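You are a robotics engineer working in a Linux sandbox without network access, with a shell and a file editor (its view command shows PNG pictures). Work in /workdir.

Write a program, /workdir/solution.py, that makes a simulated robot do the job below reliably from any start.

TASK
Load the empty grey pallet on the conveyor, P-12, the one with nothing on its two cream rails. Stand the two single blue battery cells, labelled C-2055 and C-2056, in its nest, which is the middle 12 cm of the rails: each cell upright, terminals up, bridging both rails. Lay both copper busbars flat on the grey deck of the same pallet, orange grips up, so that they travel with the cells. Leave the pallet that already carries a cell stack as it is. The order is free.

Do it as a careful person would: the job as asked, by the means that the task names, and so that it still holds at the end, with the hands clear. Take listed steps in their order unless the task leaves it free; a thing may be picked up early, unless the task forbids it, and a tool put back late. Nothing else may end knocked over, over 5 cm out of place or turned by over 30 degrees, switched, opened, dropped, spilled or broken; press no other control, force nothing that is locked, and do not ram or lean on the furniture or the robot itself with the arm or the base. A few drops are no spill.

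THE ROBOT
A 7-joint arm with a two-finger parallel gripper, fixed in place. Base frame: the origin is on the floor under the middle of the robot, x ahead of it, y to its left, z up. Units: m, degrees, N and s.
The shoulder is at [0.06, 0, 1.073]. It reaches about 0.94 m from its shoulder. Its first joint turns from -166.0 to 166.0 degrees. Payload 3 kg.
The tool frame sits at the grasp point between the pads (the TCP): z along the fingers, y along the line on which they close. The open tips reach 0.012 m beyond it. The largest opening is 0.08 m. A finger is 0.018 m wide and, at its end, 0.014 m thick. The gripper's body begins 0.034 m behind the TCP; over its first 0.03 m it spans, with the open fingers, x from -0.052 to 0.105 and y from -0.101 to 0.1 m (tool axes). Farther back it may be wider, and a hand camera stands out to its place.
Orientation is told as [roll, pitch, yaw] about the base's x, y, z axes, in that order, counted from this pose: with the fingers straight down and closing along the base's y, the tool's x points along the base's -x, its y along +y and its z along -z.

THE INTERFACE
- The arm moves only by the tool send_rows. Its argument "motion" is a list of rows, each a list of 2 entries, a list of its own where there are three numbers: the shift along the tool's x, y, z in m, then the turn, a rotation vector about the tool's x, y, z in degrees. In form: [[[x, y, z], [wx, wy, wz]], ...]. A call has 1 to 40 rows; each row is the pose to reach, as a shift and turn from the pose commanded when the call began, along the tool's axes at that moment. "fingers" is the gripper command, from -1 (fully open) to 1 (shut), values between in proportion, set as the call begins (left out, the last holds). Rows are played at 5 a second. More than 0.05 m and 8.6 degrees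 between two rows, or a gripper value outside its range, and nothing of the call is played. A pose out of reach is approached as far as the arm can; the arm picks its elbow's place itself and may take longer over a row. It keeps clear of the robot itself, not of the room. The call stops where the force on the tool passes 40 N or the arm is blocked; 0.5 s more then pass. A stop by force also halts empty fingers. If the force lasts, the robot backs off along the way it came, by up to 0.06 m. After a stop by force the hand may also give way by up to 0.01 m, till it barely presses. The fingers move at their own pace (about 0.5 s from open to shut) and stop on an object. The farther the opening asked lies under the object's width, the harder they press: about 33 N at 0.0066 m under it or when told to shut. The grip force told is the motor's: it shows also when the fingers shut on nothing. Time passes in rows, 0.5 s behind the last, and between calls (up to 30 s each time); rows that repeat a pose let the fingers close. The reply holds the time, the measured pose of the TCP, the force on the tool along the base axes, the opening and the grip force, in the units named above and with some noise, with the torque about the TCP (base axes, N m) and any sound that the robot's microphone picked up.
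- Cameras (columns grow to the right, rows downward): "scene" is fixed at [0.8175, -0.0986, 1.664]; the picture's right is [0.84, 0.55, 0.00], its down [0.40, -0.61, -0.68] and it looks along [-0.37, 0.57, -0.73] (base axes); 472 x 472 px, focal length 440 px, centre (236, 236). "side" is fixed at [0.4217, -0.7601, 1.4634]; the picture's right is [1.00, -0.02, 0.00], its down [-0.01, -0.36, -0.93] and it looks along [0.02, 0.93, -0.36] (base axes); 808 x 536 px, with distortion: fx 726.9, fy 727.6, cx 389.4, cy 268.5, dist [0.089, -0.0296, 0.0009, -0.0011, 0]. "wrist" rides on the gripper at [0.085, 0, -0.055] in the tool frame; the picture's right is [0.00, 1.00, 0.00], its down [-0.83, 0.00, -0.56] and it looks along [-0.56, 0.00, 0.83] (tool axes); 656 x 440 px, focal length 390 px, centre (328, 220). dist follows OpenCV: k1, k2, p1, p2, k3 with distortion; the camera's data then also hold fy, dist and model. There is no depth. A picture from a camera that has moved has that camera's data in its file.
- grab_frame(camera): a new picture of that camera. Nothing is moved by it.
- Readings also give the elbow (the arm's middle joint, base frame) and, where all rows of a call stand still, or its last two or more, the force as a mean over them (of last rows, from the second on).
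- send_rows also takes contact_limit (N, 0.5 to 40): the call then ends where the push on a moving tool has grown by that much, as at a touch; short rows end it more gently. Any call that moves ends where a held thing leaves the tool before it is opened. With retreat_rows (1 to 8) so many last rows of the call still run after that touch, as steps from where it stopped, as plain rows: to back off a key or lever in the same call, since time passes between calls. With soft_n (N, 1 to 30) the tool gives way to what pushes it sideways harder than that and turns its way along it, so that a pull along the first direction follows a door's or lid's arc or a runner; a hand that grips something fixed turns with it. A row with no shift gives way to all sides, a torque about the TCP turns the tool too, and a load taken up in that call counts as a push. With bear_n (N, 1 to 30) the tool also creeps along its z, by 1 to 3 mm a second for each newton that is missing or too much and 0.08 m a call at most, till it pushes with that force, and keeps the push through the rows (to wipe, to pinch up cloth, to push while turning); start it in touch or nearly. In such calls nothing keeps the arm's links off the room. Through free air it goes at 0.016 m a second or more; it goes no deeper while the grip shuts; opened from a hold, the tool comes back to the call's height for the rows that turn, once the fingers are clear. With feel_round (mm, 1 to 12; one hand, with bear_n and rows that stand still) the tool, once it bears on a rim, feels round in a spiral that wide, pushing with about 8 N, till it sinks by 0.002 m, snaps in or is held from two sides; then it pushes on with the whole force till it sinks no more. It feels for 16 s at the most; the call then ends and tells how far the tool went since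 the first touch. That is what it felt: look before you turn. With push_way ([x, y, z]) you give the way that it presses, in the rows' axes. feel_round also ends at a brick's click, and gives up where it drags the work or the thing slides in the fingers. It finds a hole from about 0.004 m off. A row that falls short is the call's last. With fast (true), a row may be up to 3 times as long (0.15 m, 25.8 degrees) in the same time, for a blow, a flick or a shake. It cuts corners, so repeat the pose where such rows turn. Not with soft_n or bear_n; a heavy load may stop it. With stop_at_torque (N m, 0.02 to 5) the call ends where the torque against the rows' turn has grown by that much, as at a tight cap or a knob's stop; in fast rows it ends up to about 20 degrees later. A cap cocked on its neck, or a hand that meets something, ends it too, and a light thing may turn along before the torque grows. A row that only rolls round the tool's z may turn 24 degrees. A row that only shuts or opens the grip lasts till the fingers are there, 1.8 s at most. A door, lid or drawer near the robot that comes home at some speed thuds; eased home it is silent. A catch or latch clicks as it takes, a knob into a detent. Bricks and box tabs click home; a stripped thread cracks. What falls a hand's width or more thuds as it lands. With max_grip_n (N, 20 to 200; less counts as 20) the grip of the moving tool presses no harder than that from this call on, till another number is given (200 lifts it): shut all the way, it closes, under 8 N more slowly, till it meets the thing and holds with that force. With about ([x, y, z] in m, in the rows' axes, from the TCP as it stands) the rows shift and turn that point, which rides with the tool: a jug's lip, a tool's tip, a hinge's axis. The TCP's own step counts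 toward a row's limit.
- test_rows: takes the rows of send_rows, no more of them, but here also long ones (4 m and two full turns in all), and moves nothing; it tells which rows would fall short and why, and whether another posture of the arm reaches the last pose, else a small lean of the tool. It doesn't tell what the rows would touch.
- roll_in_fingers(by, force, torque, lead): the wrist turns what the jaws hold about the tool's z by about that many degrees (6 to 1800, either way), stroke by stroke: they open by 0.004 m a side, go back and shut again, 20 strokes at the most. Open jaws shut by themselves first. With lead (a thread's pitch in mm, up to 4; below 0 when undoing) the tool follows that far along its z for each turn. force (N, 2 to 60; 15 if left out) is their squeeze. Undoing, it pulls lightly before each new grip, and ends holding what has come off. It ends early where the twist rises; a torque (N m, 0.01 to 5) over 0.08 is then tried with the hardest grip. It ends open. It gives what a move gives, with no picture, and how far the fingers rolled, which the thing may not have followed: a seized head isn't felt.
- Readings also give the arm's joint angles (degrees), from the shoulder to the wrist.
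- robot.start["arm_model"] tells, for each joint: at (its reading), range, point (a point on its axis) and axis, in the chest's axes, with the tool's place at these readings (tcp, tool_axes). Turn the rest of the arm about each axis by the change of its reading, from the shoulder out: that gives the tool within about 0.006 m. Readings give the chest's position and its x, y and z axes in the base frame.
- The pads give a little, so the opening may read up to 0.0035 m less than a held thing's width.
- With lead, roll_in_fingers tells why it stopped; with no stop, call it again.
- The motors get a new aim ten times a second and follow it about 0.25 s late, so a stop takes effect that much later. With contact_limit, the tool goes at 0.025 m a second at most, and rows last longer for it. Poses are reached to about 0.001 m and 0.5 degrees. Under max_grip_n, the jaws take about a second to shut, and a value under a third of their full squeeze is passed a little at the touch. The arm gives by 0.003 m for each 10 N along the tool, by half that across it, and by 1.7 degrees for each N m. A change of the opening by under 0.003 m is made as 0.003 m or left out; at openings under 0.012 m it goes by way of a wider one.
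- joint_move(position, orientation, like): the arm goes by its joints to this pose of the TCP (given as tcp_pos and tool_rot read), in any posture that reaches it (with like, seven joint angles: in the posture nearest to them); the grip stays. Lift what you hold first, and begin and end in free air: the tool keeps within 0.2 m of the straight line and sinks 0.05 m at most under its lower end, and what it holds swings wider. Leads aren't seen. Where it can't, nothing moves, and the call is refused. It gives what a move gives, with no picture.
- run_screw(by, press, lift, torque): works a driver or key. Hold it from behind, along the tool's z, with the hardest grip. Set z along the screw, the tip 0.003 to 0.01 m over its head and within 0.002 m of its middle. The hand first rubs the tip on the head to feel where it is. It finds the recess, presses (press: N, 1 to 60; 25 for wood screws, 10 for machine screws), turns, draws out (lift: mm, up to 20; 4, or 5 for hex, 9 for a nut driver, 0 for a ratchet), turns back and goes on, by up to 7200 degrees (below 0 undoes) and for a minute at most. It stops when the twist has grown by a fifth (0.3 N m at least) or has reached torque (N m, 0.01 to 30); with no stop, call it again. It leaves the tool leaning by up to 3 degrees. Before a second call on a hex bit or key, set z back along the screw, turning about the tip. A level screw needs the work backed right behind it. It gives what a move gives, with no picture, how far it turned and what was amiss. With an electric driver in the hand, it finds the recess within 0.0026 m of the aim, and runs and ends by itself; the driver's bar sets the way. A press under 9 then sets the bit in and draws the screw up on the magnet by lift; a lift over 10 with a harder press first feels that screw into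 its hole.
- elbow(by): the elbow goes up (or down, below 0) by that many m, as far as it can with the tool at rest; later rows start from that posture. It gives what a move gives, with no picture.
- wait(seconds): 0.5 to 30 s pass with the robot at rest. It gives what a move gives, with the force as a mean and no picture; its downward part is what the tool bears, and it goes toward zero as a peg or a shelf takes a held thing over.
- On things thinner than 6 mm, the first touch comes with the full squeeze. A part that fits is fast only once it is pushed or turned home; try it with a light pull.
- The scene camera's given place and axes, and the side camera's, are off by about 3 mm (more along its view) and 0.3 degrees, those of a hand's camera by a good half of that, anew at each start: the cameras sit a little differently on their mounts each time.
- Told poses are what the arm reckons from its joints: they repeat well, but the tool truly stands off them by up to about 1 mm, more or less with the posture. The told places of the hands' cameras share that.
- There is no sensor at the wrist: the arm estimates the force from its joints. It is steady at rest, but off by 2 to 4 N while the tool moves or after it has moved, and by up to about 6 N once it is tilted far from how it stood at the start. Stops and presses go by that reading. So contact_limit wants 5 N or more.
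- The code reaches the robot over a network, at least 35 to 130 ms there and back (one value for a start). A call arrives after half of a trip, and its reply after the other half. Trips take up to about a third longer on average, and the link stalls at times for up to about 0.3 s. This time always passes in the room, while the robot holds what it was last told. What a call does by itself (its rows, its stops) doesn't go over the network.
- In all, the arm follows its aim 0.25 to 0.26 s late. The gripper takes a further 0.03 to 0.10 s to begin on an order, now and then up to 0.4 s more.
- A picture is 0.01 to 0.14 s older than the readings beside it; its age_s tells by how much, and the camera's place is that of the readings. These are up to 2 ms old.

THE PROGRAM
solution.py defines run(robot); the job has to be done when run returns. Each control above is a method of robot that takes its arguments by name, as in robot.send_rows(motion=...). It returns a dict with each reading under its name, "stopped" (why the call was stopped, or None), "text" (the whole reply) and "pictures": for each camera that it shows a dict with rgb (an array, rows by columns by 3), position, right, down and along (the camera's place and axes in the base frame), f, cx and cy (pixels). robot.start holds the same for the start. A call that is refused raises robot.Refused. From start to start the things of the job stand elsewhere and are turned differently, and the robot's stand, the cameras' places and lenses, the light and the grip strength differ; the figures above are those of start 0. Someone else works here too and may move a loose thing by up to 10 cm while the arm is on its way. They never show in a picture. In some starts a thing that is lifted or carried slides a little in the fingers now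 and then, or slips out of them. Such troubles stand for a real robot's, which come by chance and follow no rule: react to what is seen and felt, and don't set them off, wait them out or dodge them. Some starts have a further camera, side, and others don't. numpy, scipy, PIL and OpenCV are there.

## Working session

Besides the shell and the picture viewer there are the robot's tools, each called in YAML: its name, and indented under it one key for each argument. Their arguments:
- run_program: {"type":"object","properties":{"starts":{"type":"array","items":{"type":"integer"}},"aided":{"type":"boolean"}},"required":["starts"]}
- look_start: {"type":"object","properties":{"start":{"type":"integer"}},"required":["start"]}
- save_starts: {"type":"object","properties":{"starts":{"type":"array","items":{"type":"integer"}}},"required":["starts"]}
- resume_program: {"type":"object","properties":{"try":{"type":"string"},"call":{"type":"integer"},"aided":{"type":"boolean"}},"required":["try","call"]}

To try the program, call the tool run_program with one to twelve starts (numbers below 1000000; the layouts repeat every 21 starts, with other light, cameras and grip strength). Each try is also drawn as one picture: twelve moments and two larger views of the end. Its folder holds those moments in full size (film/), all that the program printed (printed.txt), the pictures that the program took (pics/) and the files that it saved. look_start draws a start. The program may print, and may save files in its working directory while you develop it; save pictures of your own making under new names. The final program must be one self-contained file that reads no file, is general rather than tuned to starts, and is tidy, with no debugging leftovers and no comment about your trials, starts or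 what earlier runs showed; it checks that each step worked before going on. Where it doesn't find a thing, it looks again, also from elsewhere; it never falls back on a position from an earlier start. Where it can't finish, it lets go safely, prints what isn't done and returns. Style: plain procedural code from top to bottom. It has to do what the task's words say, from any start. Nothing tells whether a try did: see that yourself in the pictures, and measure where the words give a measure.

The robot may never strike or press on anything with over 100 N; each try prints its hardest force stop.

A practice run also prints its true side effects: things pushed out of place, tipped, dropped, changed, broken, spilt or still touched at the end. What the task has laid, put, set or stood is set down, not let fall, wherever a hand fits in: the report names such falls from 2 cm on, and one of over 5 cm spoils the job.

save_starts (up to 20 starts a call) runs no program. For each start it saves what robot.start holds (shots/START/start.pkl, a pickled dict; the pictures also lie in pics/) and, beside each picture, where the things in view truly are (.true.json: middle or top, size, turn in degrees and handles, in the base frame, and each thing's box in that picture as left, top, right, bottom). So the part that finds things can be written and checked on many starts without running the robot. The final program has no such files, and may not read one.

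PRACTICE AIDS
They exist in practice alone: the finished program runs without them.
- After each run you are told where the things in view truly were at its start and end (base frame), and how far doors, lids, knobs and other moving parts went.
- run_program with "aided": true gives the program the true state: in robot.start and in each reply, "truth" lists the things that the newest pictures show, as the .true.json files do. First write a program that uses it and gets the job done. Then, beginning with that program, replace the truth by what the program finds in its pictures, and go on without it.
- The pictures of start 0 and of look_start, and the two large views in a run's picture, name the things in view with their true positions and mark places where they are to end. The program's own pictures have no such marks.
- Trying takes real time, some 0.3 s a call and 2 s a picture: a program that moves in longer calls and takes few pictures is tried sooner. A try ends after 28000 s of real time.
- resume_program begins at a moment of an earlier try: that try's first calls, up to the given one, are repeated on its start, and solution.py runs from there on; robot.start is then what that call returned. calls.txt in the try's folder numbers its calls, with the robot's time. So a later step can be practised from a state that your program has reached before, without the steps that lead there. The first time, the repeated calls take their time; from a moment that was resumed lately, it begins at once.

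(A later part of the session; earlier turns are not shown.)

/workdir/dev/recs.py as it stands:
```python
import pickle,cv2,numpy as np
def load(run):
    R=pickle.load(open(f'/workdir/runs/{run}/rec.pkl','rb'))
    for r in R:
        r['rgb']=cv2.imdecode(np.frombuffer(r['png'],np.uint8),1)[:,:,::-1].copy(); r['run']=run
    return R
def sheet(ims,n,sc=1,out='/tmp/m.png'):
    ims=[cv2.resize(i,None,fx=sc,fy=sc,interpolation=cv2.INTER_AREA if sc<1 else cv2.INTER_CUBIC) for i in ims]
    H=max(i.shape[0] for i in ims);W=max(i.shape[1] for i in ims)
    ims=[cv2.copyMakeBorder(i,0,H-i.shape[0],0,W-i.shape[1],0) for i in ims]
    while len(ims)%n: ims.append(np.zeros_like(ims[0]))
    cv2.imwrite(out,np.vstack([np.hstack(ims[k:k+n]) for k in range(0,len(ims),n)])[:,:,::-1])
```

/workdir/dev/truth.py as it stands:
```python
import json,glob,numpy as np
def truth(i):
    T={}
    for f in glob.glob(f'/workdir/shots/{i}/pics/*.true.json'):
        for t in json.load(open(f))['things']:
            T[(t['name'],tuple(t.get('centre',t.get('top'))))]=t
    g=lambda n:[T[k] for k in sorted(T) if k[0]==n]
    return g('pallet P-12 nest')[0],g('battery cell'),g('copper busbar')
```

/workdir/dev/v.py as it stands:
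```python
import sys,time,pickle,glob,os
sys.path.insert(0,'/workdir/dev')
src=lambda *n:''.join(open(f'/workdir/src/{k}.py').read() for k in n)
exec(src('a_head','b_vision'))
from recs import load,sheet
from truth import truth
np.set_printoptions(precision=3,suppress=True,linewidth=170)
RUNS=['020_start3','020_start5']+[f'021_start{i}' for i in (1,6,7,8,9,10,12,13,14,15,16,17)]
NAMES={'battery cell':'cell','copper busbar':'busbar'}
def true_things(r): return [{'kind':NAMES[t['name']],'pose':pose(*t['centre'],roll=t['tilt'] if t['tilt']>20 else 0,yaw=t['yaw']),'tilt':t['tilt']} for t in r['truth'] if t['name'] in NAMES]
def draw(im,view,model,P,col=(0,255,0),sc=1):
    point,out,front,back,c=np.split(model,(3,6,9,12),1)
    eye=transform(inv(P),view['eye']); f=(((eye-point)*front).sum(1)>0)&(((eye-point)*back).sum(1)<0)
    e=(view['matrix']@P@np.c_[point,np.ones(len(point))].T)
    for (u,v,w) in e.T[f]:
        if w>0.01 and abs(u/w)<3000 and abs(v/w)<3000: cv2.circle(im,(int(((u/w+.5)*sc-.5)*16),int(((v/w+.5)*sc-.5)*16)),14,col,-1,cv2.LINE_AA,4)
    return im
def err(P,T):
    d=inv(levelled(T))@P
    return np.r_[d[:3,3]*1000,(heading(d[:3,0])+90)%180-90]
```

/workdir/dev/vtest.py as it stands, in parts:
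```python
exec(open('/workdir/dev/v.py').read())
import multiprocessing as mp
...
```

```bash
cd /workdir; cat runs/022_start103/log.txt | cut -c1-150
```

```text
pic 0 find_pallet 4.1 [13, 18, 11, 80, -3, 82, 23]
pallet err [-3.2  0.1] 0.0 bias -0.0
pic 1 survey 6.5 [15, 18, 11, 80, -4, 82, 26]
pic 2 survey 13.4 [-14, -4, -17, 111, -1, 73, -30]
    busbar [-44, -691, 858] yaw -79 tilt 1 sc 0.81 err [-3, -1, 0]/0 
    busbar [44, -628, 858] yaw 74 tilt 1 sc 0.76 err [-3, 0, 0]/0 
    cell [-33, -446, 898] yaw 179 tilt 1 sc 0.63 err [-1, 1, -2]/1 
    cell [6, -525, 898] yaw 164 tilt 1 sc 0.58 err [-3, -1, -2]/1 
pic 3 approach 22.6 [-10, 26, -12, 95, 7, 55, -9]
   close cell [8, -523, 898] yaw -14 tilt 1 sc 0.69 err [-1, 0, -2]/1
   plan [0, -4, -15] 0.0265 0.044 cost 0.6 [ 0. 34.]
pic 4 check_hold 31.9 [-10, 33, -11, 97, 9, 47, -10]
   held  [-0.8  0.8] pitch -0.2 true [array([-56.8,   5.6]), array([1.9, 1.2])]
   follow False [-0.1 -0.1  1.3] stopped in row 9: the held thing left the tool; th [   7. -523. 1056.] [-0.8, 1.0, -0.1] {}
The cell is not in the fingers.
pic 5 survey 44.5 [19, 18, 6, 80, -2, 82, 25]
pic 6 survey 51.2 [-9, -4, -22, 110, -1, 73, -30]
    busbar [-44, -691, 858] yaw -79 tilt 1 sc 0.81 err [-3, -1, 0]/0 
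    busbar [44, -628, 858] yaw -105 tilt 0 sc 0.76 err [-2, 0, 0]/0 
    cell [0, -506, 864] yaw -176 tilt 93 sc 0.68 err [-2, -1, 0]/90 
    cell [-30, -373, 864] yaw 174 tilt 91 sc 0.65 err [0, 4, -5]/88 
pic 7 approach 61.4 [-2, 19, -14, 113, 6, 49, 67]
   close cell [1, -504, 864] yaw -175 tilt 88 sc 0.61 err [-1, 1, 0]/90
   plan [0, 0, -86] 0.022 0.033 cost 1.3 arc
pic 8 survey 91.0 [17, 18, 8, 80, -3, 82, 26]
pic 9 survey 97.4 [-11, -3, -20, 110, -1, 73, -31]
    busbar [-44, -691, 858] yaw -79 tilt 1 sc 0.81 err [-3, -1, 0]/0 
    cell [-27, -563, 898] yaw -175 tilt 0 sc 0.78 err [-2, 0, -2]/1 
    busbar [44, -628, 858] yaw 74 tilt 1 sc 0.71 err [-3, 0, 0]/0 
    cell [-30, -373, 864] yaw 174 tilt 91 sc 0.66 err [-1, 4, -5]/88 
pic 10 approach 105.6 [-11, 24, -16, 98, 10, 55, -35]
   close cell [-27, -564, 898] yaw 4 tilt 0 sc 0.68 err [-2, -1, -2]/1
   plan [0, -4, 4] 0.0265 0.044 cost 0.8 [ 0. 34.]
pic 11 check_hold 114.8 [-12, 31, -14, 100, 13, 47, -37]
   held  [-1.3  1.5] pitch -1.6 true [array([1.8, 1.8])]
pic 12 check_hold 118.2 [-12, 22, -15, 92, 9, 63, -34]
   held  [-1.2  1.6] pitch -1.4 true [array([0.8, 0.8])]
pic 13 check_hold 125.4 [28, 29, -1, 82, -2, 63, 28]
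   held  [-1.1  1.6] pitch -1.3 true [array([1.6, 1.5])]
   follow False [ 0.2 -0.1 20. ] stopped in row 11: the force on the tool changed b [1.000e+00 3.400e+01 1.018e+03] [-0.9, 0.1, -5.8] {'contact_limit'
pic 14 survey 138.3 [25, 18, -1, 80, 0, 82, 24]
pic 15 survey 146.2 [-3, -4, -28, 111, -2, 72, -30]
    busbar [-44, -691, 858] yaw -79 tilt 1 sc 0.81 err [-3, -1, 0]/0 
    busbar [44, -628, 858] yaw 74 tilt 0 sc 0.77 err [-3, 0, 0]/0 
    cell [-30, -374, 864] yaw 173 tilt 89 sc 0.70 err [-1, 3, -5]/88 
    cell [0, 34, 998] yaw 179 tilt 0 sc 0.62 err [-3, 0, 0]/0 IN
pic 16 approach 156.6 [14, 12, -17, 122, 5, 46, -90]
   close cell [-32, -381, 871] yaw 176 tilt 93 sc 0.66 err [-3, -4, 2]/88
   plan [0, 0, 86] 0.022 0.033 cost 2.1 arc
pic 17 survey 186.3 [25, 18, -1, 80, 1, 82, 24]
pic 18 survey 193.8 [-3, -4, -28, 110, -2, 73, -30]
    busbar [-44, -691, 858] yaw 100 tilt 1 sc 0.81 err [-3, -1, 0]/0 
    busbar [44, -628, 858] yaw -104 tilt 0 sc 0.77 err [-2, 0, 0]/0 
    cell [-25, -502, 898] yaw 177 tilt 1 sc 0.63 err [-3, -2, 0]/0 
    cell [0, 34, 998] yaw 179 tilt 0 sc 0.61 err [-3, 0, 0]/0 IN
pic 19 approach 201.4 [4, 22, -26, 104, 13, 53, -25]
   close cell [-25, -501, 899] yaw -2 tilt 0 sc 0.71 err [-3, -1, 1]/0
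   plan [0, -4, -3] 0.0265 0.044 cost 3.6 [  0. -34.]
pic 20 check_hold 210.6 [2, 28, -23, 106, 17, 45, -27]
   held  [-0.5 -0.3] pitch -0.7 true [array([ 2.5, -1. ])]
pic 21 check_hold 214.0 [3, 19, -25, 99, 10, 61, -23]
   held  [-0.4 -0.5] pitch -0.5 true [array([ 2.5, -1.1])]
pic 22 check_hold 219.8 [32, 24, -12, 90, 4, 62, 19]
   held  [-0.1 -0.1] pitch -0.3 true [array([ 2.2, -0.3]), array([  1.1, -26.4])]
   follow False [ 0.2  0.1 20.4] stopped in row 11: the force on the tool changed b [   0.  -34. 1020.] [-0.8, -0.2, -4.7] {'contact_limit': 8}
pic 23 survey 233.7 [33, 18, -11, 80, 3, 82, 22]
pic 24 survey 241.4 [5, -4, -36, 110, -2, 73, -30]
    busbar [-44, -691, 858] yaw -79 tilt 1 sc 0.81 err [-3, -1, 0]/0 
    busbar [44, -628, 858] yaw -104 tilt 0 sc 0.77 err [-2, 0, 0]/0 
    cell [0, -34, 998] yaw 179 tilt 0 sc 0.72 err [-3, 0, 0]/0 IN
    cell [0, 34, 998] yaw 179 tilt 0 sc 0.53 err [-3, 0, 0]/0 IN
pic 25 approach 250.8 [-27, 48, 1, 61, -1, 71, -12]
   close busbar [44, -628, 858] yaw -104 tilt 0 sc 0.69 err [-3, 0, 0]/0
   plan [0, 0, -15] 0.044 0.058 cost 2.5 [  13. -154.]
   follow False [ 1.   0.3 21.4] stopped in row 11: the force on the tool changed b [  14. -154.  919.] [-0.9, 0.0, 1.3] {'contact_limit': 8}
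pic 26 survey 283.3 [10, 18, 17, 80, -6, 82, 27]
pic 27 survey 292.4 [-18, -3, -12, 110, -1, 73, -31]
    busbar [-44, -691, 858] yaw 100 tilt 1 sc 0.82 err [-3, -1, 0]/0 
    cell [0, -35, 998] yaw 179 tilt 0 sc 0.74 err [-3, 0, 0]/0 IN
    busbar [12, -155, 906] yaw -89 tilt 1 sc 0.73 err [-3, -1, 0]/0 IN
    cell [0, 34, 998] yaw 0 tilt 0 sc 0.54 err [-3, 0, 0]/0 IN
pic 28 approach 299.5 [-25, 41, -12, 74, 5, 69, -46]
   close busbar [-44, -691, 858] yaw -80 tilt 0 sc 0.71 err [-3, 0, 0]/0
   plan [0, 4, 10] 0.044 0.058 cost 5.9 [ -19. -154.]
The busbar is not in the fingers.
pic 29 survey 322.8 [16, 18, 10, 80, -3, 82, 26]
pic 30 survey 331.7 [-12, -4, -19, 111, -1, 72, -30]
    busbar [-48, -591, 858] yaw 99 tilt 1 sc 0.77 err [-3, 0, 0]/0 
    cell [0, -35, 998] yaw 0 tilt 0 sc 0.74 err [-3, 0, 0]/0 IN
    busbar [12, -155, 906] yaw -88 tilt 1 sc 0.73 err [-3, -1, 0]/0 IN
    cell [0, 34, 998] yaw 179 tilt 0 sc 0.53 err [-3, 0, 0]/0 IN
pic 31 approach 338.7 [-14, 30, -15, 91, 6, 63, -40]
   close busbar [-48, -592, 858] yaw 99 tilt 0 sc 0.72 err [-3, -1, 0]/0
   plan [0, 4, 9] 0.044 0.058 cost 5.8 [ -19. -154.]
   follow False [ -0.7  -0.2 -93.4] stopped in row 5: the held thing left the tool; th [ -48. -592.  940.] [-1.4, -0.3, 1.4] {}
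The busbar is not in the fingers.
pic 32 survey 361.8 [19, 18, 6, 80, -2, 82, 25]
pic 33 survey 370.8 [-9, -4, -22, 111, -2, 73, -30]
    busbar [-62, -595, 858] yaw -74 tilt 0 sc 0.79 err [-3, 0, 0]/0 
    cell [0, -34, 998] yaw 0 tilt 0 sc 0.74 err [-3, 0, 0]/0 IN
    busbar [12, -155, 906] yaw -88 tilt 1 sc 0.72 err [-3, -1, 0]/0 IN
    cell [0, 34, 998] yaw 179 tilt 0 sc 0.53 err [-3, 0, 0]/0 IN
pic 34 approach 377.6 [-9, 29, -21, 95, 8, 61, -48]
   close busbar [-62, -596, 858] yaw 105 tilt 0 sc 0.70 err [-3, -1, 0]/0
   plan [0, 4, 16] 0.044 0.058 cost 5.6 [ -19. -154.]
   follow False [ 1.  -0.3 23.4] stopped in row 10: the force on the tool changed b [ -17. -154.  922.] [-1.1, -0.2, 0.2] {'contact_limit': 8}
pic 35 survey 409.4 [27, 18, -4, 80, 2, 82, 24]
    cell [0, -34, 998] yaw 0 tilt 0 sc 0.73 err [-3, 0, 0]/0 IN
    busbar [13, -155, 906] yaw 91 tilt 1 sc 0.68 err [-3, -1, 0]/0 IN
    cell [0, 34, 998] yaw 0 tilt 0 sc 0.53 err [-3, 0, 0]/0 IN
    busbar [-18, -155, 906] yaw -88 tilt 1 sc 0.47 err [-3, -1, 0]/0 IN
Done: 2 of 2 cells stand in the nest.
Done: 2 of 2 busbars lie on the deck.
```

View /workdir/runs/022_start103/film.png

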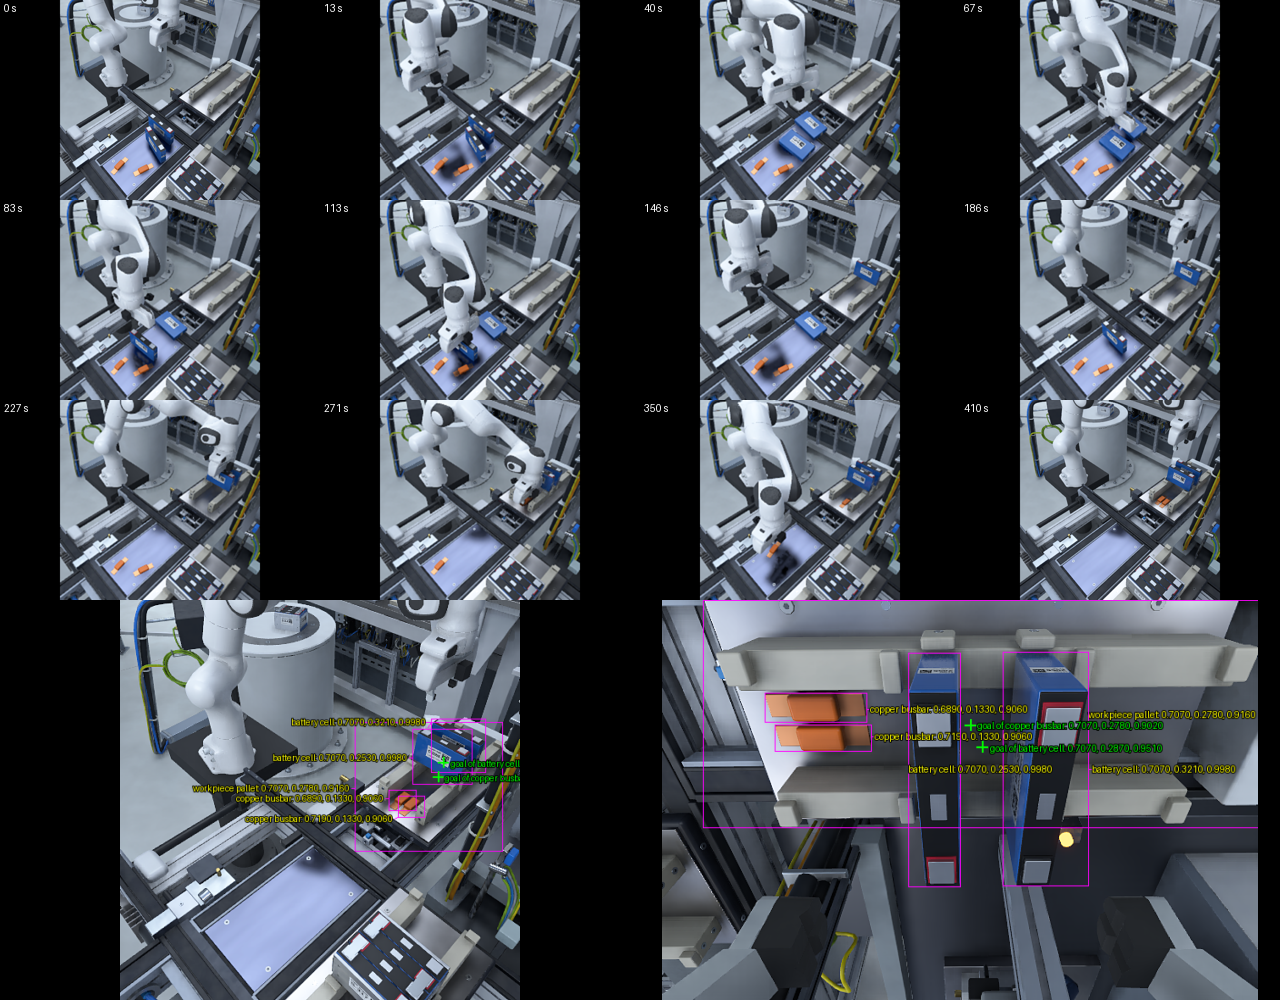

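run_program:
  starts: [104,105,106,107,108,109,110,111,112,113,114,115]
  aided: true

```text
start 104: the program ran to its end; ended at 241 s after 96 calls; force stops 0; side effects: none; picture: runs/023_start104/film.png
truly, at the start (base frame, m): copper busbar middle [0.769, -0.344, 0.858], turned 77.0 degrees; workpiece pallet middle [0.757, 0.278, 0.916], turned 0.0 degrees; copper busbar middle [0.681, -0.389, 0.859], turned 64.0 degrees; battery cell middle [0.661, -0.257, 0.9], turned 124.0 degrees; pallet P-12 nest top [0.757, 0.287, 0.951], turned 0.0 degrees; battery cell middle [0.811, -0.182, 0.9], turned -129.0 degrees
truly, at the end (base frame, m): copper busbar middle [0.739, 0.13, 0.906], turned 89.0 degrees; workpiece pallet middle [0.757, 0.278, 0.916], turned 0.0 degrees; copper busbar middle [0.77, 0.13, 0.906], turned 89.0 degrees; battery cell middle [0.758, 0.318, 0.998], turned 180.0 degrees; pallet P-12 nest top [0.757, 0.287, 0.951], turned 0.0 degrees; battery cell middle [0.758, 0.251, 0.998], turned 180.0 degrees
The busbar is not in the fingers.

start 105: the program ran to its end; ended at 243 s after 95 calls; force stops 0; side effects: none; picture: runs/023_start105/film.png
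truly, at the start (base frame, m): copper busbar middle [0.688, 0.194, 0.859], turned -149.0 degrees; workpiece pallet middle [0.268, 0.732, 0.916], turned 45.0 degrees; copper busbar middle [0.784, 0.323, 0.86], turned -85.0 degrees; battery cell middle [0.58, 0.366, 0.9], turned -126.0 degrees; pallet P-12 nest top [0.262, 0.738, 0.951], turned 45.0 degrees; battery cell middle [0.661, 0.35, 0.9], turned -137.0 degrees
truly, at the end (base frame, m): copper busbar middle [0.356, 0.614, 0.906], turned -45.0 degrees; workpiece pallet middle [0.268, 0.732, 0.916], turned 45.0 degrees; copper busbar middle [0.38, 0.636, 0.906], turned -45.0 degrees; battery cell middle [0.286, 0.714, 0.998], turned -135.0 degrees; pallet P-12 nest top [0.262, 0.738, 0.951], turned 45.0 degrees; battery cell middle [0.238, 0.762, 0.998], turned -135.0 degrees
The cell is not in the fingers. | The busbar is not in the fingers.

start 106: the program ran to its end; ended at 243 s after 95 calls; force stops 0; side effects: none; picture: runs/023_start106/film.png
truly, at the start (base frame, m): copper busbar middle [0.772, -0.487, 0.858], turned -6.0 degrees; workpiece pallet middle [0.757, 0.228, 0.916], turned 0.0 degrees; copper busbar middle [0.682, -0.388, 0.859], turned 131.0 degrees; battery cell middle [0.776, -0.218, 0.9], turned -168.0 degrees; pallet P-12 nest top [0.757, 0.237, 0.951], turned 0.0 degrees; battery cell middle [0.772, -0.287, 0.9], turned -7.0 degrees
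truly, at the end (base frame, m): copper busbar middle [0.734, 0.082, 0.906], turned 90.0 degrees; workpiece pallet middle [0.757, 0.228, 0.916], turned 0.0 degrees; copper busbar middle [0.768, 0.087, 0.906], turned 87.0 degrees; battery cell middle [0.757, 0.269, 0.998], turned -180.0 degrees; pallet P-12 nest top [0.757, 0.237, 0.951], turned 0.0 degrees; battery cell middle [0.756, 0.201, 0.998], turned 0.0 degrees
The busbar is not in the fingers.

start 107: the program crashed; ended at 179 s after 71 calls; force stops 0; side effects: none; picture: runs/023_start107/film.png
truly, at the start (base frame, m): copper busbar middle [0.721, 0.138, 0.86], turned 152.0 degrees; workpiece pallet middle [0.303, 0.696, 0.916], turned 45.0 degrees; copper busbar middle [0.822, 0.254, 0.859], turned -110.0 degrees; battery cell middle [0.569, 0.343, 0.9], turned 45.0 degrees; pallet P-12 nest top [0.297, 0.703, 0.951], turned 45.0 degrees; battery cell middle [0.695, 0.349, 0.9], turned 66.0 degrees
truly, at the end (base frame, m): copper busbar middle [0.415, 0.602, 0.906], turned 134.0 degrees; workpiece pallet middle [0.303, 0.696, 0.916], turned 45.0 degrees; copper busbar middle [0.822, 0.254, 0.859], turned -110.0 degrees; battery cell middle [0.273, 0.726, 0.998], turned 45.0 degrees; pallet P-12 nest top [0.297, 0.703, 0.951], turned 45.0 degrees; battery cell middle [0.322, 0.678, 0.998], turned 44.0 degrees; cell stack middle [0.889, 0.477, 0.985], turned 45.0 degrees; workpiece pallet middle [0.895, 0.471, 0.902], turned 45.0 degrees

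Traceback (most recent call last):
  File "solution.py", line 995, in run
    try: _run(_Robot(robot))
         ~~~~^^^^^^^^^^^^^^^
  File "solution.py", line 937, in run
    setbacks = 0 if thing and take_step(job, thing, plan) else setbacks + 1
                              ~~~~~~~~~^^^^^^^^^^^^^^^^^^
  File "solution.py", line 903, in take_step
    first, plan = plan, approach(job, thing, plan)
                        ~~~~~~~~^^^^^^^^^^^^^^^^^^
  File "solution.py", line 832, in approach
    if plan and through(job, route(job, drawn_in(raised(plan["pick"], hover))), fingers=1 - plan["opening"] / 0.04):
                ~~~~~~~^^^^^^^^^^^^^^^^^^^^^^^^^^^^^^^^^^^^^^^^^^^^^^^^^^^^^^^^^^^^^^^^^^^^^^^^^^^^^^^^^^^^^^^^^^^^
  File "solution.py", line 696, in through
    return follow(job, path[1:], **options)
  File "solution.py", line 989, in follow
    ok=_follow(job,path,**o); h=hand_pose(job)
  File "solution.py", line 686, in follow
    job["reply"] = job["robot"].send_rows(motion=motion.tolist(), **options)
                   ~~~~~~~~~~~~~~~~~~~~~~^^^^^^^^^^^^^^^^^^^^^^^^^^^^^^^^^^^
Refused: row 1 steps farther than a row can; nothing moved

start 108: the program crashed; ended at 206 s after 84 calls; force stops 0; side effects: none; picture: runs/023_start108/film.png
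truly, at the start (base frame, m): copper busbar middle [0.774, 0.382, 0.859], turned 68.0 degrees; workpiece pallet middle [0.304, 0.767, 0.916], turned 45.0 degrees; copper busbar middle [0.828, 0.269, 0.859], turned 89.0 degrees; battery cell middle [0.598, 0.441, 0.898], turned -150.0 degrees; pallet P-12 nest top [0.297, 0.774, 0.951], turned 45.0 degrees; battery cell middle [0.611, 0.337, 0.9], turned -118.0 degrees
truly, at the end (base frame, m): copper busbar middle [0.396, 0.651, 0.906], turned -45.0 degrees; workpiece pallet middle [0.304, 0.767, 0.916], turned 45.0 degrees; copper busbar middle [0.416, 0.672, 0.906], turned 136.0 degrees; battery cell middle [0.322, 0.748, 0.998], turned -135.0 degrees; pallet P-12 nest top [0.297, 0.774, 0.951], turned 45.0 degrees; battery cell middle [0.274, 0.795, 0.998], turned -135.0 degrees

Traceback (most recent call last):
  File "solution.py", line 995, in run
    try: _run(_Robot(robot))
         ~~~~^^^^^^^^^^^^^^^
  File "solution.py", line 931, in run
    survey(job, setbacks)
    ~~~~~~^^^^^^^^^^^^^^^
  File "solution.py", line 972, in survey
    _survey(job,n)
    ~~~~~~~^^^^^^^
  File "solution.py", line 811, in survey
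    if travel(job, viewpoint(job, place)):
       ~~~~~~^^^^^^^^^^^^^^^^^^^^^^^^^^^^
  File "solution.py", line 738, in travel
    return through(job, waypoints[2:], fingers=-1)
  File "solution.py", line 696, in through
    return follow(job, path[1:], **options)
  File "solution.py", line 989, in follow
    ok=_follow(job,path,**o); h=hand_pose(job)
  File "solution.py", line 686, in follow
    job["reply"] = job["robot"].send_rows(motion=motion.tolist(), **options)
                   ~~~~~~~~~~~~~~~~~~~~~~^^^^^^^^^^^^^^^^^^^^^^^^^^^^^^^^^^^
Refused: row 1 steps farther than a row can; nothing moved

start 109: the program ran to its end; ended at 208 s after 84 calls; force stops 0; side effects: none; picture: runs/023_start109/film.png
truly, at the start (base frame, m): copper busbar middle [0.69, -0.334, 0.859], turned 160.0 degrees; workpiece pallet middle [0.757, 0.328, 0.916], turned 0.0 degrees; copper busbar middle [0.752, -0.275, 0.858], turned 10.0 degrees; battery cell middle [0.713, -0.207, 0.9], turned -17.0 degrees; pallet P-12 nest top [0.757, 0.337, 0.951], turned 0.0 degrees; battery cell middle [0.793, -0.127, 0.9], turned 2.0 degrees
truly, at the end (base frame, m): copper busbar middle [0.741, 0.186, 0.906], turned -89.0 degrees; workpiece pallet middle [0.757, 0.328, 0.916], turned 0.0 degrees; copper busbar middle [0.773, 0.186, 0.906], turned 90.0 degrees; battery cell middle [0.758, 0.374, 0.998], turned 0.0 degrees; pallet P-12 nest top [0.757, 0.337, 0.951], turned 0.0 degrees; battery cell middle [0.757, 0.306, 0.998], turned 0.0 degrees

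start 110: the program ran to its end; ended at 263 s after 97 calls; force stops 0; side effects: none; picture: runs/023_start110/film.png
truly, at the start (base frame, m): copper busbar middle [0.739, 0.149, 0.859], turned 69.0 degrees; workpiece pallet middle [0.339, 0.661, 0.916], turned 45.0 degrees; copper busbar middle [0.867, 0.192, 0.859], turned -85.0 degrees; battery cell middle [0.661, 0.306, 0.898], turned -44.0 degrees; pallet P-12 nest top [0.332, 0.668, 0.951], turned 45.0 degrees; battery cell middle [0.7, 0.338, 0.898], turned 140.0 degrees
truly, at the end (base frame, m): copper busbar middle [0.45, 0.565, 0.906], turned 135.0 degrees; workpiece pallet middle [0.339, 0.661, 0.916], turned 45.0 degrees; copper busbar middle [0.427, 0.543, 0.906], turned 135.0 degrees; battery cell middle [0.357, 0.641, 0.998], turned 45.0 degrees; pallet P-12 nest top [0.332, 0.668, 0.951], turned 45.0 degrees; battery cell middle [0.31, 0.69, 0.998], turned -135.0 degrees
The busbar is not in the fingers.

start 111: the program ran to its end; ended at 464 s after 170 calls; force stops 0; side effects: none; picture: runs/023_start111/film.png
truly, at the start (base frame, m): copper busbar middle [0.704, -0.445, 0.859], turned -134.0 degrees; workpiece pallet middle [0.757, 0.278, 0.916], turned 0.0 degrees; copper busbar middle [0.796, -0.355, 0.858], turned 100.0 degrees; battery cell middle [0.723, -0.16, 0.9], turned 0.0 degrees; pallet P-12 nest top [0.757, 0.287, 0.951], turned 0.0 degrees; battery cell middle [0.731, -0.239, 0.898], turned -157.0 degrees
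truly, at the end (base frame, m): copper busbar middle [0.768, 0.132, 0.906], turned -90.0 degrees; workpiece pallet middle [0.757, 0.278, 0.916], turned 0.0 degrees; copper busbar middle [0.739, 0.132, 0.906], turned 90.0 degrees; battery cell middle [0.757, 0.32, 0.998], turned 0.0 degrees; pallet P-12 nest top [0.757, 0.287, 0.951], turned 0.0 degrees; battery cell middle [0.756, 0.252, 0.998], turned 180.0 degrees
The busbar is not in the fingers. | The hand met something on its way down to the busbar. | The busbar is not in the fingers.

start 112: the program ran to its end; ended at 289 s after 111 calls; force stops 0; side effects: none; picture: runs/023_start112/film.png
truly, at the start (base frame, m): copper busbar middle [0.712, 0.223, 0.86], turned -161.0 degrees; workpiece pallet middle [0.339, 0.732, 0.916], turned 45.0 degrees; copper busbar middle [0.879, 0.281, 0.859], turned -180.0 degrees; battery cell middle [0.684, 0.404, 0.898], turned 8.0 degrees; pallet P-12 nest top [0.332, 0.738, 0.951], turned 45.0 degrees; battery cell middle [0.73, 0.33, 0.898], turned 45.0 degrees
truly, at the end (base frame, m): copper busbar middle [0.453, 0.638, 0.906], turned 135.0 degrees; workpiece pallet middle [0.339, 0.732, 0.916], turned 45.0 degrees; copper busbar middle [0.429, 0.614, 0.906], turned -44.0 degrees; battery cell middle [0.358, 0.712, 0.998], turned 45.0 degrees; pallet P-12 nest top [0.332, 0.738, 0.951], turned 45.0 degrees; battery cell middle [0.31, 0.761, 0.998], turned 45.0 degrees
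The busbar is not in the fingers.

start 113: the program ran to its end; ended at 591 s after 208 calls; force stops 0; side effects: none; picture: runs/023_start113/film.png
truly, at the start (base frame, m): copper busbar middle [0.751, 0.353, 0.859], turned -48.0 degrees; workpiece pallet middle [0.303, 0.696, 0.916], turned 45.0 degrees; copper busbar middle [0.734, 0.146, 0.86], turned 61.0 degrees; battery cell middle [0.575, 0.369, 0.9], turned 54.0 degrees; pallet P-12 nest top [0.297, 0.703, 0.951], turned 45.0 degrees; battery cell middle [0.612, 0.265, 0.9], turned 87.0 degrees
truly, at the end (base frame, m): copper busbar middle [0.417, 0.601, 0.906], turned -45.0 degrees; workpiece pallet middle [0.303, 0.696, 0.916], turned 45.0 degrees; copper busbar middle [0.394, 0.577, 0.906], turned -44.0 degrees; battery cell middle [0.323, 0.677, 0.998], turned 45.0 degrees; pallet P-12 nest top [0.297, 0.703, 0.951], turned 45.0 degrees; battery cell middle [0.274, 0.725, 0.998], turned 45.0 degrees
The cell is not in the fingers. | The busbar is not in the fingers. | The fallen busbar is not in the fingers.

start 114: the program ran to its end; ended at 254 s after 101 calls; force stops 0; side effects: none; picture: runs/023_start114/film.png
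truly, at the start (base frame, m): copper busbar middle [0.822, -0.014, 0.859], turned 107.0 degrees; workpiece pallet middle [0.339, 0.52, 0.916], turned 45.0 degrees; copper busbar middle [0.88, 0.038, 0.859], turned -37.0 degrees; battery cell middle [0.686, 0.21, 0.9], turned -106.0 degrees; pallet P-12 nest top [0.332, 0.526, 0.951], turned 45.0 degrees; battery cell middle [0.728, 0.123, 0.898], turned -136.0 degrees
truly, at the end (base frame, m): copper busbar middle [0.45, 0.428, 0.906], turned 135.0 degrees; workpiece pallet middle [0.339, 0.52, 0.916], turned 45.0 degrees; copper busbar middle [0.429, 0.406, 0.906], turned -45.0 degrees; battery cell middle [0.307, 0.55, 0.998], turned -135.0 degrees; pallet P-12 nest top [0.332, 0.526, 0.951], turned 45.0 degrees; battery cell middle [0.356, 0.503, 0.998], turned -135.0 degrees

start 115: the program ran to its end; ended at 207 s after 83 calls; force stops 0; side effects: none; picture: runs/023_start115/film.png
truly, at the start (base frame, m): copper busbar middle [0.689, 0.187, 0.86], turned 26.0 degrees; workpiece pallet middle [0.303, 0.697, 0.916], turned 45.0 degrees; copper busbar middle [0.785, 0.247, 0.858], turned -135.0 degrees; battery cell middle [0.587, 0.322, 0.899], turned 119.0 degrees; pallet P-12 nest top [0.297, 0.703, 0.951], turned 45.0 degrees; battery cell middle [0.711, 0.339, 0.898], turned -20.0 degrees
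truly, at the end (base frame, m): copper busbar middle [0.392, 0.578, 0.906], turned 135.0 degrees; workpiece pallet middle [0.303, 0.697, 0.916], turned 45.0 degrees; copper busbar middle [0.415, 0.6, 0.906], turned -44.0 degrees; battery cell middle [0.322, 0.677, 0.998], turned 45.0 degrees; pallet P-12 nest top [0.297, 0.703, 0.951], turned 45.0 degrees; battery cell middle [0.274, 0.726, 0.998], turned 45.0 degrees
```

```bash
cd /workdir; for s in 107 108; do echo == $s; tail -8 runs/023_start$s/log.txt | cut -c1-150; tail -3 runs/023_start$s/calls.txt | cut -c1-250; done; echo == 111; grep -v -E "IN$|^pic.*survey" runs/023_start111/log.txt | sed -n '22,$p' | cut -c1-140
```

```text
== 107
pic 17 survey 161.8 [51, -3, -32, 110, -2, 73, -25]
    busbar [55, -690, 858] yaw 24 tilt 0 sc 0.78 err [7, 4, -1]/2 
    busbar [13, -155, 906] yaw -89 tilt 1 sc 0.72 err [6, 3, 0]/0 IN
    cell [0, -34, 999] yaw 179 tilt 0 sc 0.70 err [4, 4, 0]/0 IN
    cell [-1, 34, 999] yaw 0 tilt 0 sc 0.49 err [4, 3, 0]/0 IN
pic 18 approach 174.2 [24, 47, -4, 65, -6, 59, -136]
   close busbar [48, -683, 858] yaw -154 tilt 1 sc 0.73 err [-3, 3, -1]/2
   plan [0, -4, -65] 0.044 0.058 cost 6.8 [ -19. -154.]
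68 174.2 s send_rows
69 174.3 s grab_frame
70 178.4 s send_rows
== 108
    busbar [19, -733, 858] yaw 43 tilt 0 sc 0.80 err [3, -2, -1]/1 
    cell [0, -35, 998] yaw 0 tilt 0 sc 0.76 err [2, -2, 0]/0 IN
    busbar [-17, -157, 906] yaw -89 tilt 1 sc 0.57 err [2, -3, 0]/0 IN
    cell [0, 33, 998] yaw 179 tilt 0 sc 0.54 err [2, -1, 0]/0 IN
pic 18 approach 173.1 [17, 46, 4, 68, -9, 55, -154]
   close busbar [19, -730, 858] yaw 43 tilt 0 sc 0.79 err [1, -1, -1]/1
   plan [0, 12, 134] 0.044 0.058 cost 10.3 [  13. -154.]
   follow False [ 0.2  0.6 19.6] stopped in row 12: the force on the tool changed b [  11. -154.  919.] [0.6, 0.9, 2.5] {'contact_limit': 8}
81 200.0 s send_rows
82 203.4 s send_rows
83 206.2 s send_rows
== 111
   plan [0, -4, 23] 0.0265 0.044 cost 3.8 [  0. -34.]
pic 10 check_hold 78.8 [-22, 37, 2, 89, 2, 51, -45]
   held  [-1.7  1. ] pitch -0.8 true [array([-3.5,  1.5])]
pic 11 check_hold 82.0 [-22, 29, 2, 81, 2, 67, -44]
   held  [-1.8  1. ] pitch -0.6 true [array([-4.1,  0.6])]
pic 12 check_hold 88.1 [15, 36, 7, 72, -6, 68, 23]
   held  [-0.3  1.3] pitch 0.1 true [array([ -7.6, -23.2]), array([-3.7,  0.6])]
   follow False [-0.2  0.5 20.8] stopped in row 11: the force on the tool changed b [   0.  -34. 1020.] [-1.8, -0.4, -3.4] {'contact_limit':
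    busbar [41, -642, 858] yaw -79 tilt 1 sc 0.79 err [4, -1, 0]/0 
    busbar [-52, -733, 858] yaw -133 tilt 0 sc 0.77 err [3, -2, -1]/1 
pic 15 approach 117.3 [-27, 56, -16, 48, 14, 77, 4]
   close busbar [-54, -736, 858] yaw 46 tilt 0 sc 0.67 err [1, -4, -1]/1
   plan [0, 0, -43] 0.044 0.058 cost 3.5 [  13. -154.]
   follow False [  2.4  -0.9 -35.9] stopped in row 8: the held thing left the tool; th [ -59. -731.  997.] [-1.2, 0.2, 1.1] {}
The busbar is not in the fingers.
    busbar [41, -642, 858] yaw -79 tilt 1 sc 0.79 err [4, -1, 0]/0 
    busbar [-78, -704, 864] yaw 176 tilt 89 sc 0.65 err [4, -1, -2]/90 
pic 18 approach 159.9 [-26, 43, -11, 70, 8, 68, -35]
   close busbar [-79, -704, 864] yaw 177 tilt 91 sc 0.56 err [3, -1, -2]/90
   plan [0, 0, -3] 0.014 0.028 cost 3.2 [ -25. -490.]
   follow False [-0.3  0.3 18.8] stopped in row 12: the force on the tool changed b [ -26. -490.  874.] [-0.2, 0.3, 2.7] {'contact_limit': 8
    busbar [41, -642, 858] yaw 100 tilt 1 sc 0.78 err [3, -1, 0]/0 
    busbar [-18, -492, 858] yaw -174 tilt 178 sc 0.43 err [10, -2, -5]/90 
pic 21 approach 208.6 [4, 30, -16, 95, -8, 52, 80]
   close busbar [-30, -496, 864] yaw 179 tilt 90 sc 0.52 err [-2, -6, 0]/90
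   plan [0, -15, -91] 0.044 0.054 cost 2.6 arc
   follow False [ 0.3 -0.1 17.4] stopped in row 6: the force on the tool changed by [ -30. -484.  884.] [-1.0, 0.2, 1.7] {'contact_limit': 1
   follow False [ 0.4 -0.3 17.4] stopped in row 3: the force on the tool changed by [ -30. -484.  884.] [-1.4, 0.4, 2.4] {'contact_limit': 1
The hand met something on its way down to the busbar.
    busbar [41, -642, 858] yaw -79 tilt 1 sc 0.79 err [3, -1, 0]/0 
    busbar [-15, -492, 858] yaw -173 tilt 178 sc 0.44 err [12, -2, -5]/90 
pic 24 approach 247.3 [-23, 47, -2, 64, 14, 78, -124]
   close busbar [-28, -485, 864] yaw -178 tilt 90 sc 0.63 err [-2, 5, 0]/90
   plan [0, -15, -89] 0.044 0.054 cost 6.6 arc
   follow True [ 0.7 -0.5 -2.7]  [-179. -571. 1148.] [-1.6, -0.1, 1.4] {'fingers': -1}
    busbar [41, -642, 858] yaw 100 tilt 1 sc 0.78 err [4, -1, 0]/0 
    busbar [-25, -502, 858] yaw -179 tilt 1 sc 0.70 err [3, -1, 0]/0 
pic 27 approach 297.7 [7, 38, -33, 85, 22, 63, 59]
   close busbar [-30, -506, 858] yaw -178 tilt 0 sc 0.70 err [-2, -5, 0]/0
   plan [0, 0, -88] 0.044 0.058 cost 3.9 [  13. -154.]
   follow False [   0.     0.3 -102. ] stopped in row 4: the held thing left the tool; th [ -30. -506.  931.] [-1.0, 0.3, 1.5] {}
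The busbar is not in the fingers.
    busbar [41, -643, 858] yaw -78 tilt 1 sc 0.79 err [4, -2, 0]/0 
    busbar [-26, -505, 858] yaw -176 tilt 1 sc 0.73 err [3, -1, 0]/0 
pic 30 approach 338.7 [-15, 34, -3, 86, 2, 61, 67]
   close busbar [-31, -509, 858] yaw -175 tilt 0 sc 0.70 err [-2, -5, 0]/0
   plan [0, 0, -86] 0.044 0.058 cost 3.8 [  13. -154.]
   follow False [ 0.4  0.  22.3] stopped in row 10: the force on the tool changed b [  13. -154.  920.] [-1.2, -1.0, -0.2] {'contact_limit':
    busbar [41, -642, 858] yaw 100 tilt 1 sc 0.79 err [4, -1, 0]/0 
pic 33 approach 385.8 [-28, 49, 0, 61, 9, 60, -42]
   close busbar [41, -641, 858] yaw -79 tilt 1 sc 0.64 err [3, 0, 0]/0
   plan [0, -12, 10] 0.044 0.058 cost 9.1 [ -25. -490.]
   follow False [ 0.5 -0.1 20.3] stopped in row 12: the force on the tool changed b [ -27. -490.  871.] [-0.8, -0.7, 1.5] {'contact_limit': 
   follow True [ 3.1 -1.   0.2]  [-177. -571. 1151.] [-1.0, -0.3, 0.5] {'fingers': -1}
    busbar [-24, -491, 858] yaw 89 tilt 0 sc 0.69 err [5, -1, 0]/0 
pic 36 approach 434.1 [-11, 37, -8, 79, 4, 68, -18]
   close busbar [-26, -492, 858] yaw 89 tilt 0 sc 0.71 err [2, -1, 0]/0
   plan [0, 4, 0] 0.044 0.058 cost 6.2 [ -19. -154.]
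   follow False [-0.2 -0.2 21.7] stopped in row 11: the force on the tool changed b [ -18. -154.  920.] [-0.6, 0.6, 2.2] {'contact_limit': 8
Done: 2 of 2 cells stand in the nest.
Done: 2 of 2 busbars lie on the deck.
```

```bash
cd /workdir && echo == 113; grep -v -E "IN$|^pic.*survey|^pic.*check" runs/023_start113/log.txt | cut -c1-130
```

```text
== 113
pic 0 find_pallet 6.5 [60, 33, 24, 59, -13, 90, 35]
pallet err [-1.8 -2.7] 0.35 bias 2.5
    busbar [-87, -703, 858] yaw 16 tilt 1 sc 0.77 err [3, -3, -2]/2 
    busbar [73, -567, 858] yaw 86 tilt 0 sc 0.71 err [1, 0, -1]/6 
    cell [-42, -431, 899] yaw 9 tilt 1 sc 0.61 err [0, -2, -2]/1 
    cell [-88, -532, 899] yaw -138 tilt 1 sc 0.59 err [2, -2, -2]/2 
pic 3 approach 26.7 [25, 14, -1, 112, 5, 52, -65]
   close cell [-88, -532, 901] yaw -138 tilt 1 sc 0.66 err [2, -2, 1]/2
   plan [0, -4, 42] 0.0265 0.044 cost 1.2 [-0. 34.]
   held  [-0.2 -0.8] pitch -0.9 true [array([ 1.5, -1.3])]
   held  [-0.2 -0.6] pitch -0.9 true [array([ 1.3, -0.7])]
   held  [ 0.4 -0.5] pitch -0.5 true [array([ 1.9, -0.9])]
   follow False [ 0.2 -0.2 20.7] stopped in row 11: the force on the tool changed b [-1.000e+00  3.400e+01  1.021e+03] [-1.8, 2.2,
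    busbar [-87, -703, 858] yaw 16 tilt 1 sc 0.79 err [3, -2, -2]/2 
    busbar [73, -567, 858] yaw 86 tilt 0 sc 0.72 err [2, 0, -1]/6 
    cell [-42, -432, 899] yaw 8 tilt 1 sc 0.61 err [1, -3, -2]/1 
pic 9 approach 75.3 [39, 16, -5, 110, 4, 50, -21]
   close cell [-42, -433, 900] yaw 9 tilt 0 sc 0.73 err [1, -3, 0]/1
   plan [0, -4, 9] 0.0265 0.044 cost 3.7 [  0. -34.]
   held  [ 0.2 -0.3] pitch -0.7 true [array([1.8, 0.1])]
   follow False [  0.5   0.2 -67. ] stopped in row 5: the held thing left the tool; th [ -42. -433.  988.] [-0.9, -1.6, -1.4] {}
The cell is not in the fingers.
    busbar [-87, -703, 858] yaw 16 tilt 1 sc 0.79 err [3, -2, -2]/2 
    busbar [73, -567, 858] yaw -92 tilt 0 sc 0.74 err [2, 0, -1]/6 
    cell [-43, -432, 899] yaw -170 tilt 1 sc 0.61 err [-1, 0, -2]/1 
pic 13 approach 113.0 [41, 16, -7, 110, 4, 50, -22]
   close cell [-41, -434, 899] yaw 9 tilt 0 sc 0.67 err [1, -1, -2]/1
   plan [0, -4, 9] 0.0265 0.044 cost 3.7 [  0. -34.]
   held  [-1.1  0.3] pitch -0.8 true [array([0.9, 0.5])]
   held  [-1.   0.6] pitch -0.7 true [array([0.9, 0. ])]
   held  [-0.1  1.2] pitch -0.1 true [array([1.2, 0.2]), array([ -0.8, -24.6])]
   follow False [ 0.5  0.7 20.8] stopped in row 11: the force on the tool changed b [ 1.00e+00 -3.40e+01  1.02e+03] [-1.0, 0.1, -5
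    busbar [-87, -704, 858] yaw 16 tilt 1 sc 0.80 err [3, -3, -2]/2 
    busbar [73, -568, 858] yaw 86 tilt 0 sc 0.74 err [1, 0, -1]/6 
pic 19 approach 160.8 [34, 52, -14, 55, 11, 74, -19]
   close busbar [71, -569, 858] yaw -92 tilt 1 sc 0.64 err [1, -2, -1]/6
   plan [0, 0, -2] 0.044 0.058 cost 5.0 [  13. -154.]
   follow False [ 0.4  0.3 20.9] stopped in row 11: the force on the tool changed b [  14. -154.  918.] [-1.1, 0.0, 0.5] {'contact
    busbar [-87, -703, 858] yaw -163 tilt 1 sc 0.79 err [3, -3, -2]/2 
pic 22 approach 210.8 [38, 39, -35, 84, 25, 68, 26]
   close busbar [-90, -701, 858] yaw 16 tilt 1 sc 0.71 err [-1, -3, -2]/2
   plan [0, 4, -73] 0.044 0.058 cost 8.1 [ -19. -154.]
   follow False [  0.2   0.4 -51.3] stopped in row 7: the held thing left the tool; th [ -89. -703.  982.] [-1.0, -0.1, -0.2] {}
The busbar is not in the fingers.
    busbar [-74, -698, 858] yaw -58 tilt 2 sc 0.75 err [7, -2, 0]/180 
pic 25 approach 254.0 [25, 35, -14, 84, 5, 64, -66]
   close busbar [-78, -694, 858] yaw -57 tilt 179 sc 0.62 err [2, -2, 0]/180
   plan [0, -15, 32] 0.044 0.054 cost 2.5 arc
    busbar [-60, -685, 864] yaw -56 tilt 90 sc 0.68 err [1, -2, 0]/90 
pic 28 approach 301.4 [17, 33, -4, 86, 2, 62, 24]
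   close busbar [-62, -684, 864] yaw -56 tilt 91 sc 0.59 err [-1, -3, 0]/90
   plan [0, 0, -57] 0.014 0.028 cost 3.5 [ -25. -490.]
   follow False [ 0.9  0.3 20.5] stopped in row 12: the force on the tool changed b [ -24. -490.  876.] [-1.3, 0.6, 0.2] {'contact
   follow True [-1.7 -1.4 -1.5]  [ -47.  -20. 1169.] [-0.5, -1.0, -1.7] {'fingers': -1}
    busbar [-25, -492, 864] yaw -1 tilt 88 sc 0.61 err [0, -2, 0]/90 
pic 31 approach 349.6 [18, 31, 8, 91, 11, 64, -115]
   close busbar [-24, -491, 864] yaw 0 tilt 90 sc 0.72 err [0, 0, 0]/90
   plan [0, -15, 90] 0.044 0.054 cost 2.9 arc
The fallen busbar is not in the fingers.
    busbar [52, -564, 851] yaw 12 tilt 16 sc 0.61 err [9, 9, -12]/90 
   follow True [ 2.2  1.1 -2.6]  [-178. -571. 1148.] [-0.2, 0.0, -0.3] {'fingers': -1}
    busbar [52, -565, 851] yaw 11 tilt 17 sc 0.62 err [10, 9, -12]/90 
   follow True [ 0.2 -0.5  2.5]  [-180. -570. 1154.] [0.2, -0.1, -1.0] {'fingers': -1}
    busbar [38, -569, 858] yaw 29 tilt 3 sc 0.60 err [3, -4, -5]/90 
pic 39 approach 443.7 [25, 46, 0, 64, 3, 73, 39]
   close busbar [36, -565, 864] yaw 27 tilt 89 sc 0.48 err [-1, -3, 0]/90
   plan [0, 0, 28] 0.014 0.028 cost 3.7 [ -25. -490.]
   follow False [ 0.4  0.1 20.5] stopped in row 11: the force on the tool changed b [ -25. -490.  876.] [-1.5, -0.4, -0.3] {'conta
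    busbar [132, -193, 912] yaw -33 tilt 88 sc 0.47 
    busbar [-23, -491, 864] yaw 0 tilt 89 sc 0.61 err [0, -1, 0]/90 
pic 43 approach 503.5 [18, 31, 8, 90, 11, 64, -115]
   close busbar [-22, -491, 864] yaw 0 tilt 90 sc 0.75 err [1, 0, 0]/90
   plan [0, -15, 90] 0.044 0.054 cost 2.9 arc
    busbar [99, -171, 951] yaw 148 tilt 89 sc 0.44 
    busbar [-24, -471, 858] yaw 179 tilt 1 sc 0.73 err [-1, -2, 0]/0 
pic 47 approach 560.2 [41, 26, -12, 98, 11, 58, 70]
   close busbar [-25, -470, 858] yaw -179 tilt 0 sc 0.73 err [-2, -2, 0]/0
   plan [0, 4, -90] 0.044 0.058 cost 8.9 [ -19. -154.]
   follow False [ 0.7 -0.1 19.9] stopped in row 11: the force on the tool changed b [ -18. -155.  918.] [0.0, -0.5, -0.5] {'contac
Done: 2 of 2 cells stand in the nest.
Done: 2 of 2 busbars lie on the deck.
```

```bash
cd /workdir && grep -n -E "^pic (3[2-9]|4[0-8])|IN$" runs/023_start113/log.txt | tail -32 | cut -c1-110; cat > /tmp/v1.py <<'EOF'
exec(open('/workdir/dev/v.py').read())
ims=[]
for a in sys.argv[2:]:
    run,k=a.split(':'); r=load(run)[int(k)]; im=r['rgb'].copy(); cv2.putText(im,a,(5,20),0,0.7,(0,255,0),2); ims.append(im)
sheet(ims,int(sys.argv[1]),0.66 if int(sys.argv[1])>2 else 1)
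EOF
python /tmp/v1.py 3 023_start113:{41,42,33,39} 023_start111:{20,21}
```

```text
112:pic 36 survey 414.4 [60, 27, 17, 68, -7, 86, 30]
114:pic 37 survey 425.6 [25, -3, -7, 110, 0, 73, -27]
115:pic 38 survey 435.9 [37, 10, 5, 91, -1, 79, 87]
116:    cell [0, -37, 999] yaw 0 tilt 0 sc 0.74 err [1, -3, 0]/0 IN
117:    busbar [13, -157, 906] yaw -88 tilt 1 sc 0.71 err [2, -2, 0]/0 IN
119:    cell [-1, 32, 999] yaw 0 tilt 0 sc 0.52 err [0, -3, 0]/0 IN
120:pic 39 approach 443.7 [25, 46, 0, 64, 3, 73, 39]
124:pic 40 survey 476.1 [54, 28, 26, 68, -12, 87, 32]
125:    cell [0, -36, 999] yaw 0 tilt 0 sc 0.74 err [1, -3, 0]/0 IN
126:    busbar [13, -157, 906] yaw -88 tilt 1 sc 0.69 err [2, -2, 0]/0 IN
127:    cell [-1, 32, 999] yaw 0 tilt 0 sc 0.53 err [1, -3, 0]/0 IN
129:pic 41 survey 483.8 [54, 28, 26, 67, -12, 87, 32]
130:pic 42 survey 493.9 [17, -3, 2, 111, 0, 73, -27]
131:    cell [0, -37, 999] yaw 179 tilt 0 sc 0.74 err [1, -3, 0]/0 IN
132:    busbar [13, -157, 906] yaw 91 tilt 1 sc 0.71 err [2, -2, 0]/0 IN
134:    cell [-1, 32, 999] yaw 0 tilt 0 sc 0.54 err [1, -3, 0]/0 IN
135:pic 43 approach 503.5 [18, 31, 8, 90, 11, 64, -115]
138:pic 44 survey 530.9 [86, 27, -21, 68, 10, 86, 21]
139:    cell [0, -37, 999] yaw 179 tilt 0 sc 0.75 err [1, -3, 0]/0 IN
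140:    busbar [13, -157, 906] yaw -88 tilt 1 sc 0.71 err [2, -2, 0]/0 IN
141:    cell [0, 32, 999] yaw -179 tilt 0 sc 0.54 err [1, -3, 0]/0 IN
143:pic 45 survey 538.7 [86, 28, -21, 67, 10, 87, 21]
144:pic 46 survey 548.3 [64, -4, -45, 110, -3, 73, -25]
145:    cell [0, -37, 999] yaw 179 tilt 0 sc 0.74 err [1, -3, 0]/0 IN
147:    busbar [13, -157, 906] yaw -88 tilt 1 sc 0.71 err [2, -2, 0]/0 IN
148:    cell [-1, 32, 999] yaw -179 tilt 0 sc 0.54 err [1, -3, 0]/0 IN
149:pic 47 approach 560.2 [41, 26, -12, 98, 11, 58, 70]
153:pic 48 survey 591.1 [63, 27, 12, 66, -6, 87, 29]
154:    cell [0, -37, 999] yaw 179 tilt 0 sc 0.72 err [1, -3, 0]/0 IN
155:    busbar [13, -157, 906] yaw -88 tilt 1 sc 0.70 err [2, -2, 0]/0 IN
156:    busbar [-21, -158, 906] yaw -89 tilt 1 sc 0.55 err [2, -3, 0]/0 IN
157:    cell [-1, 32, 999] yaw 0 tilt 0 sc 0.54 err [1, -3, 0]/0 IN
```

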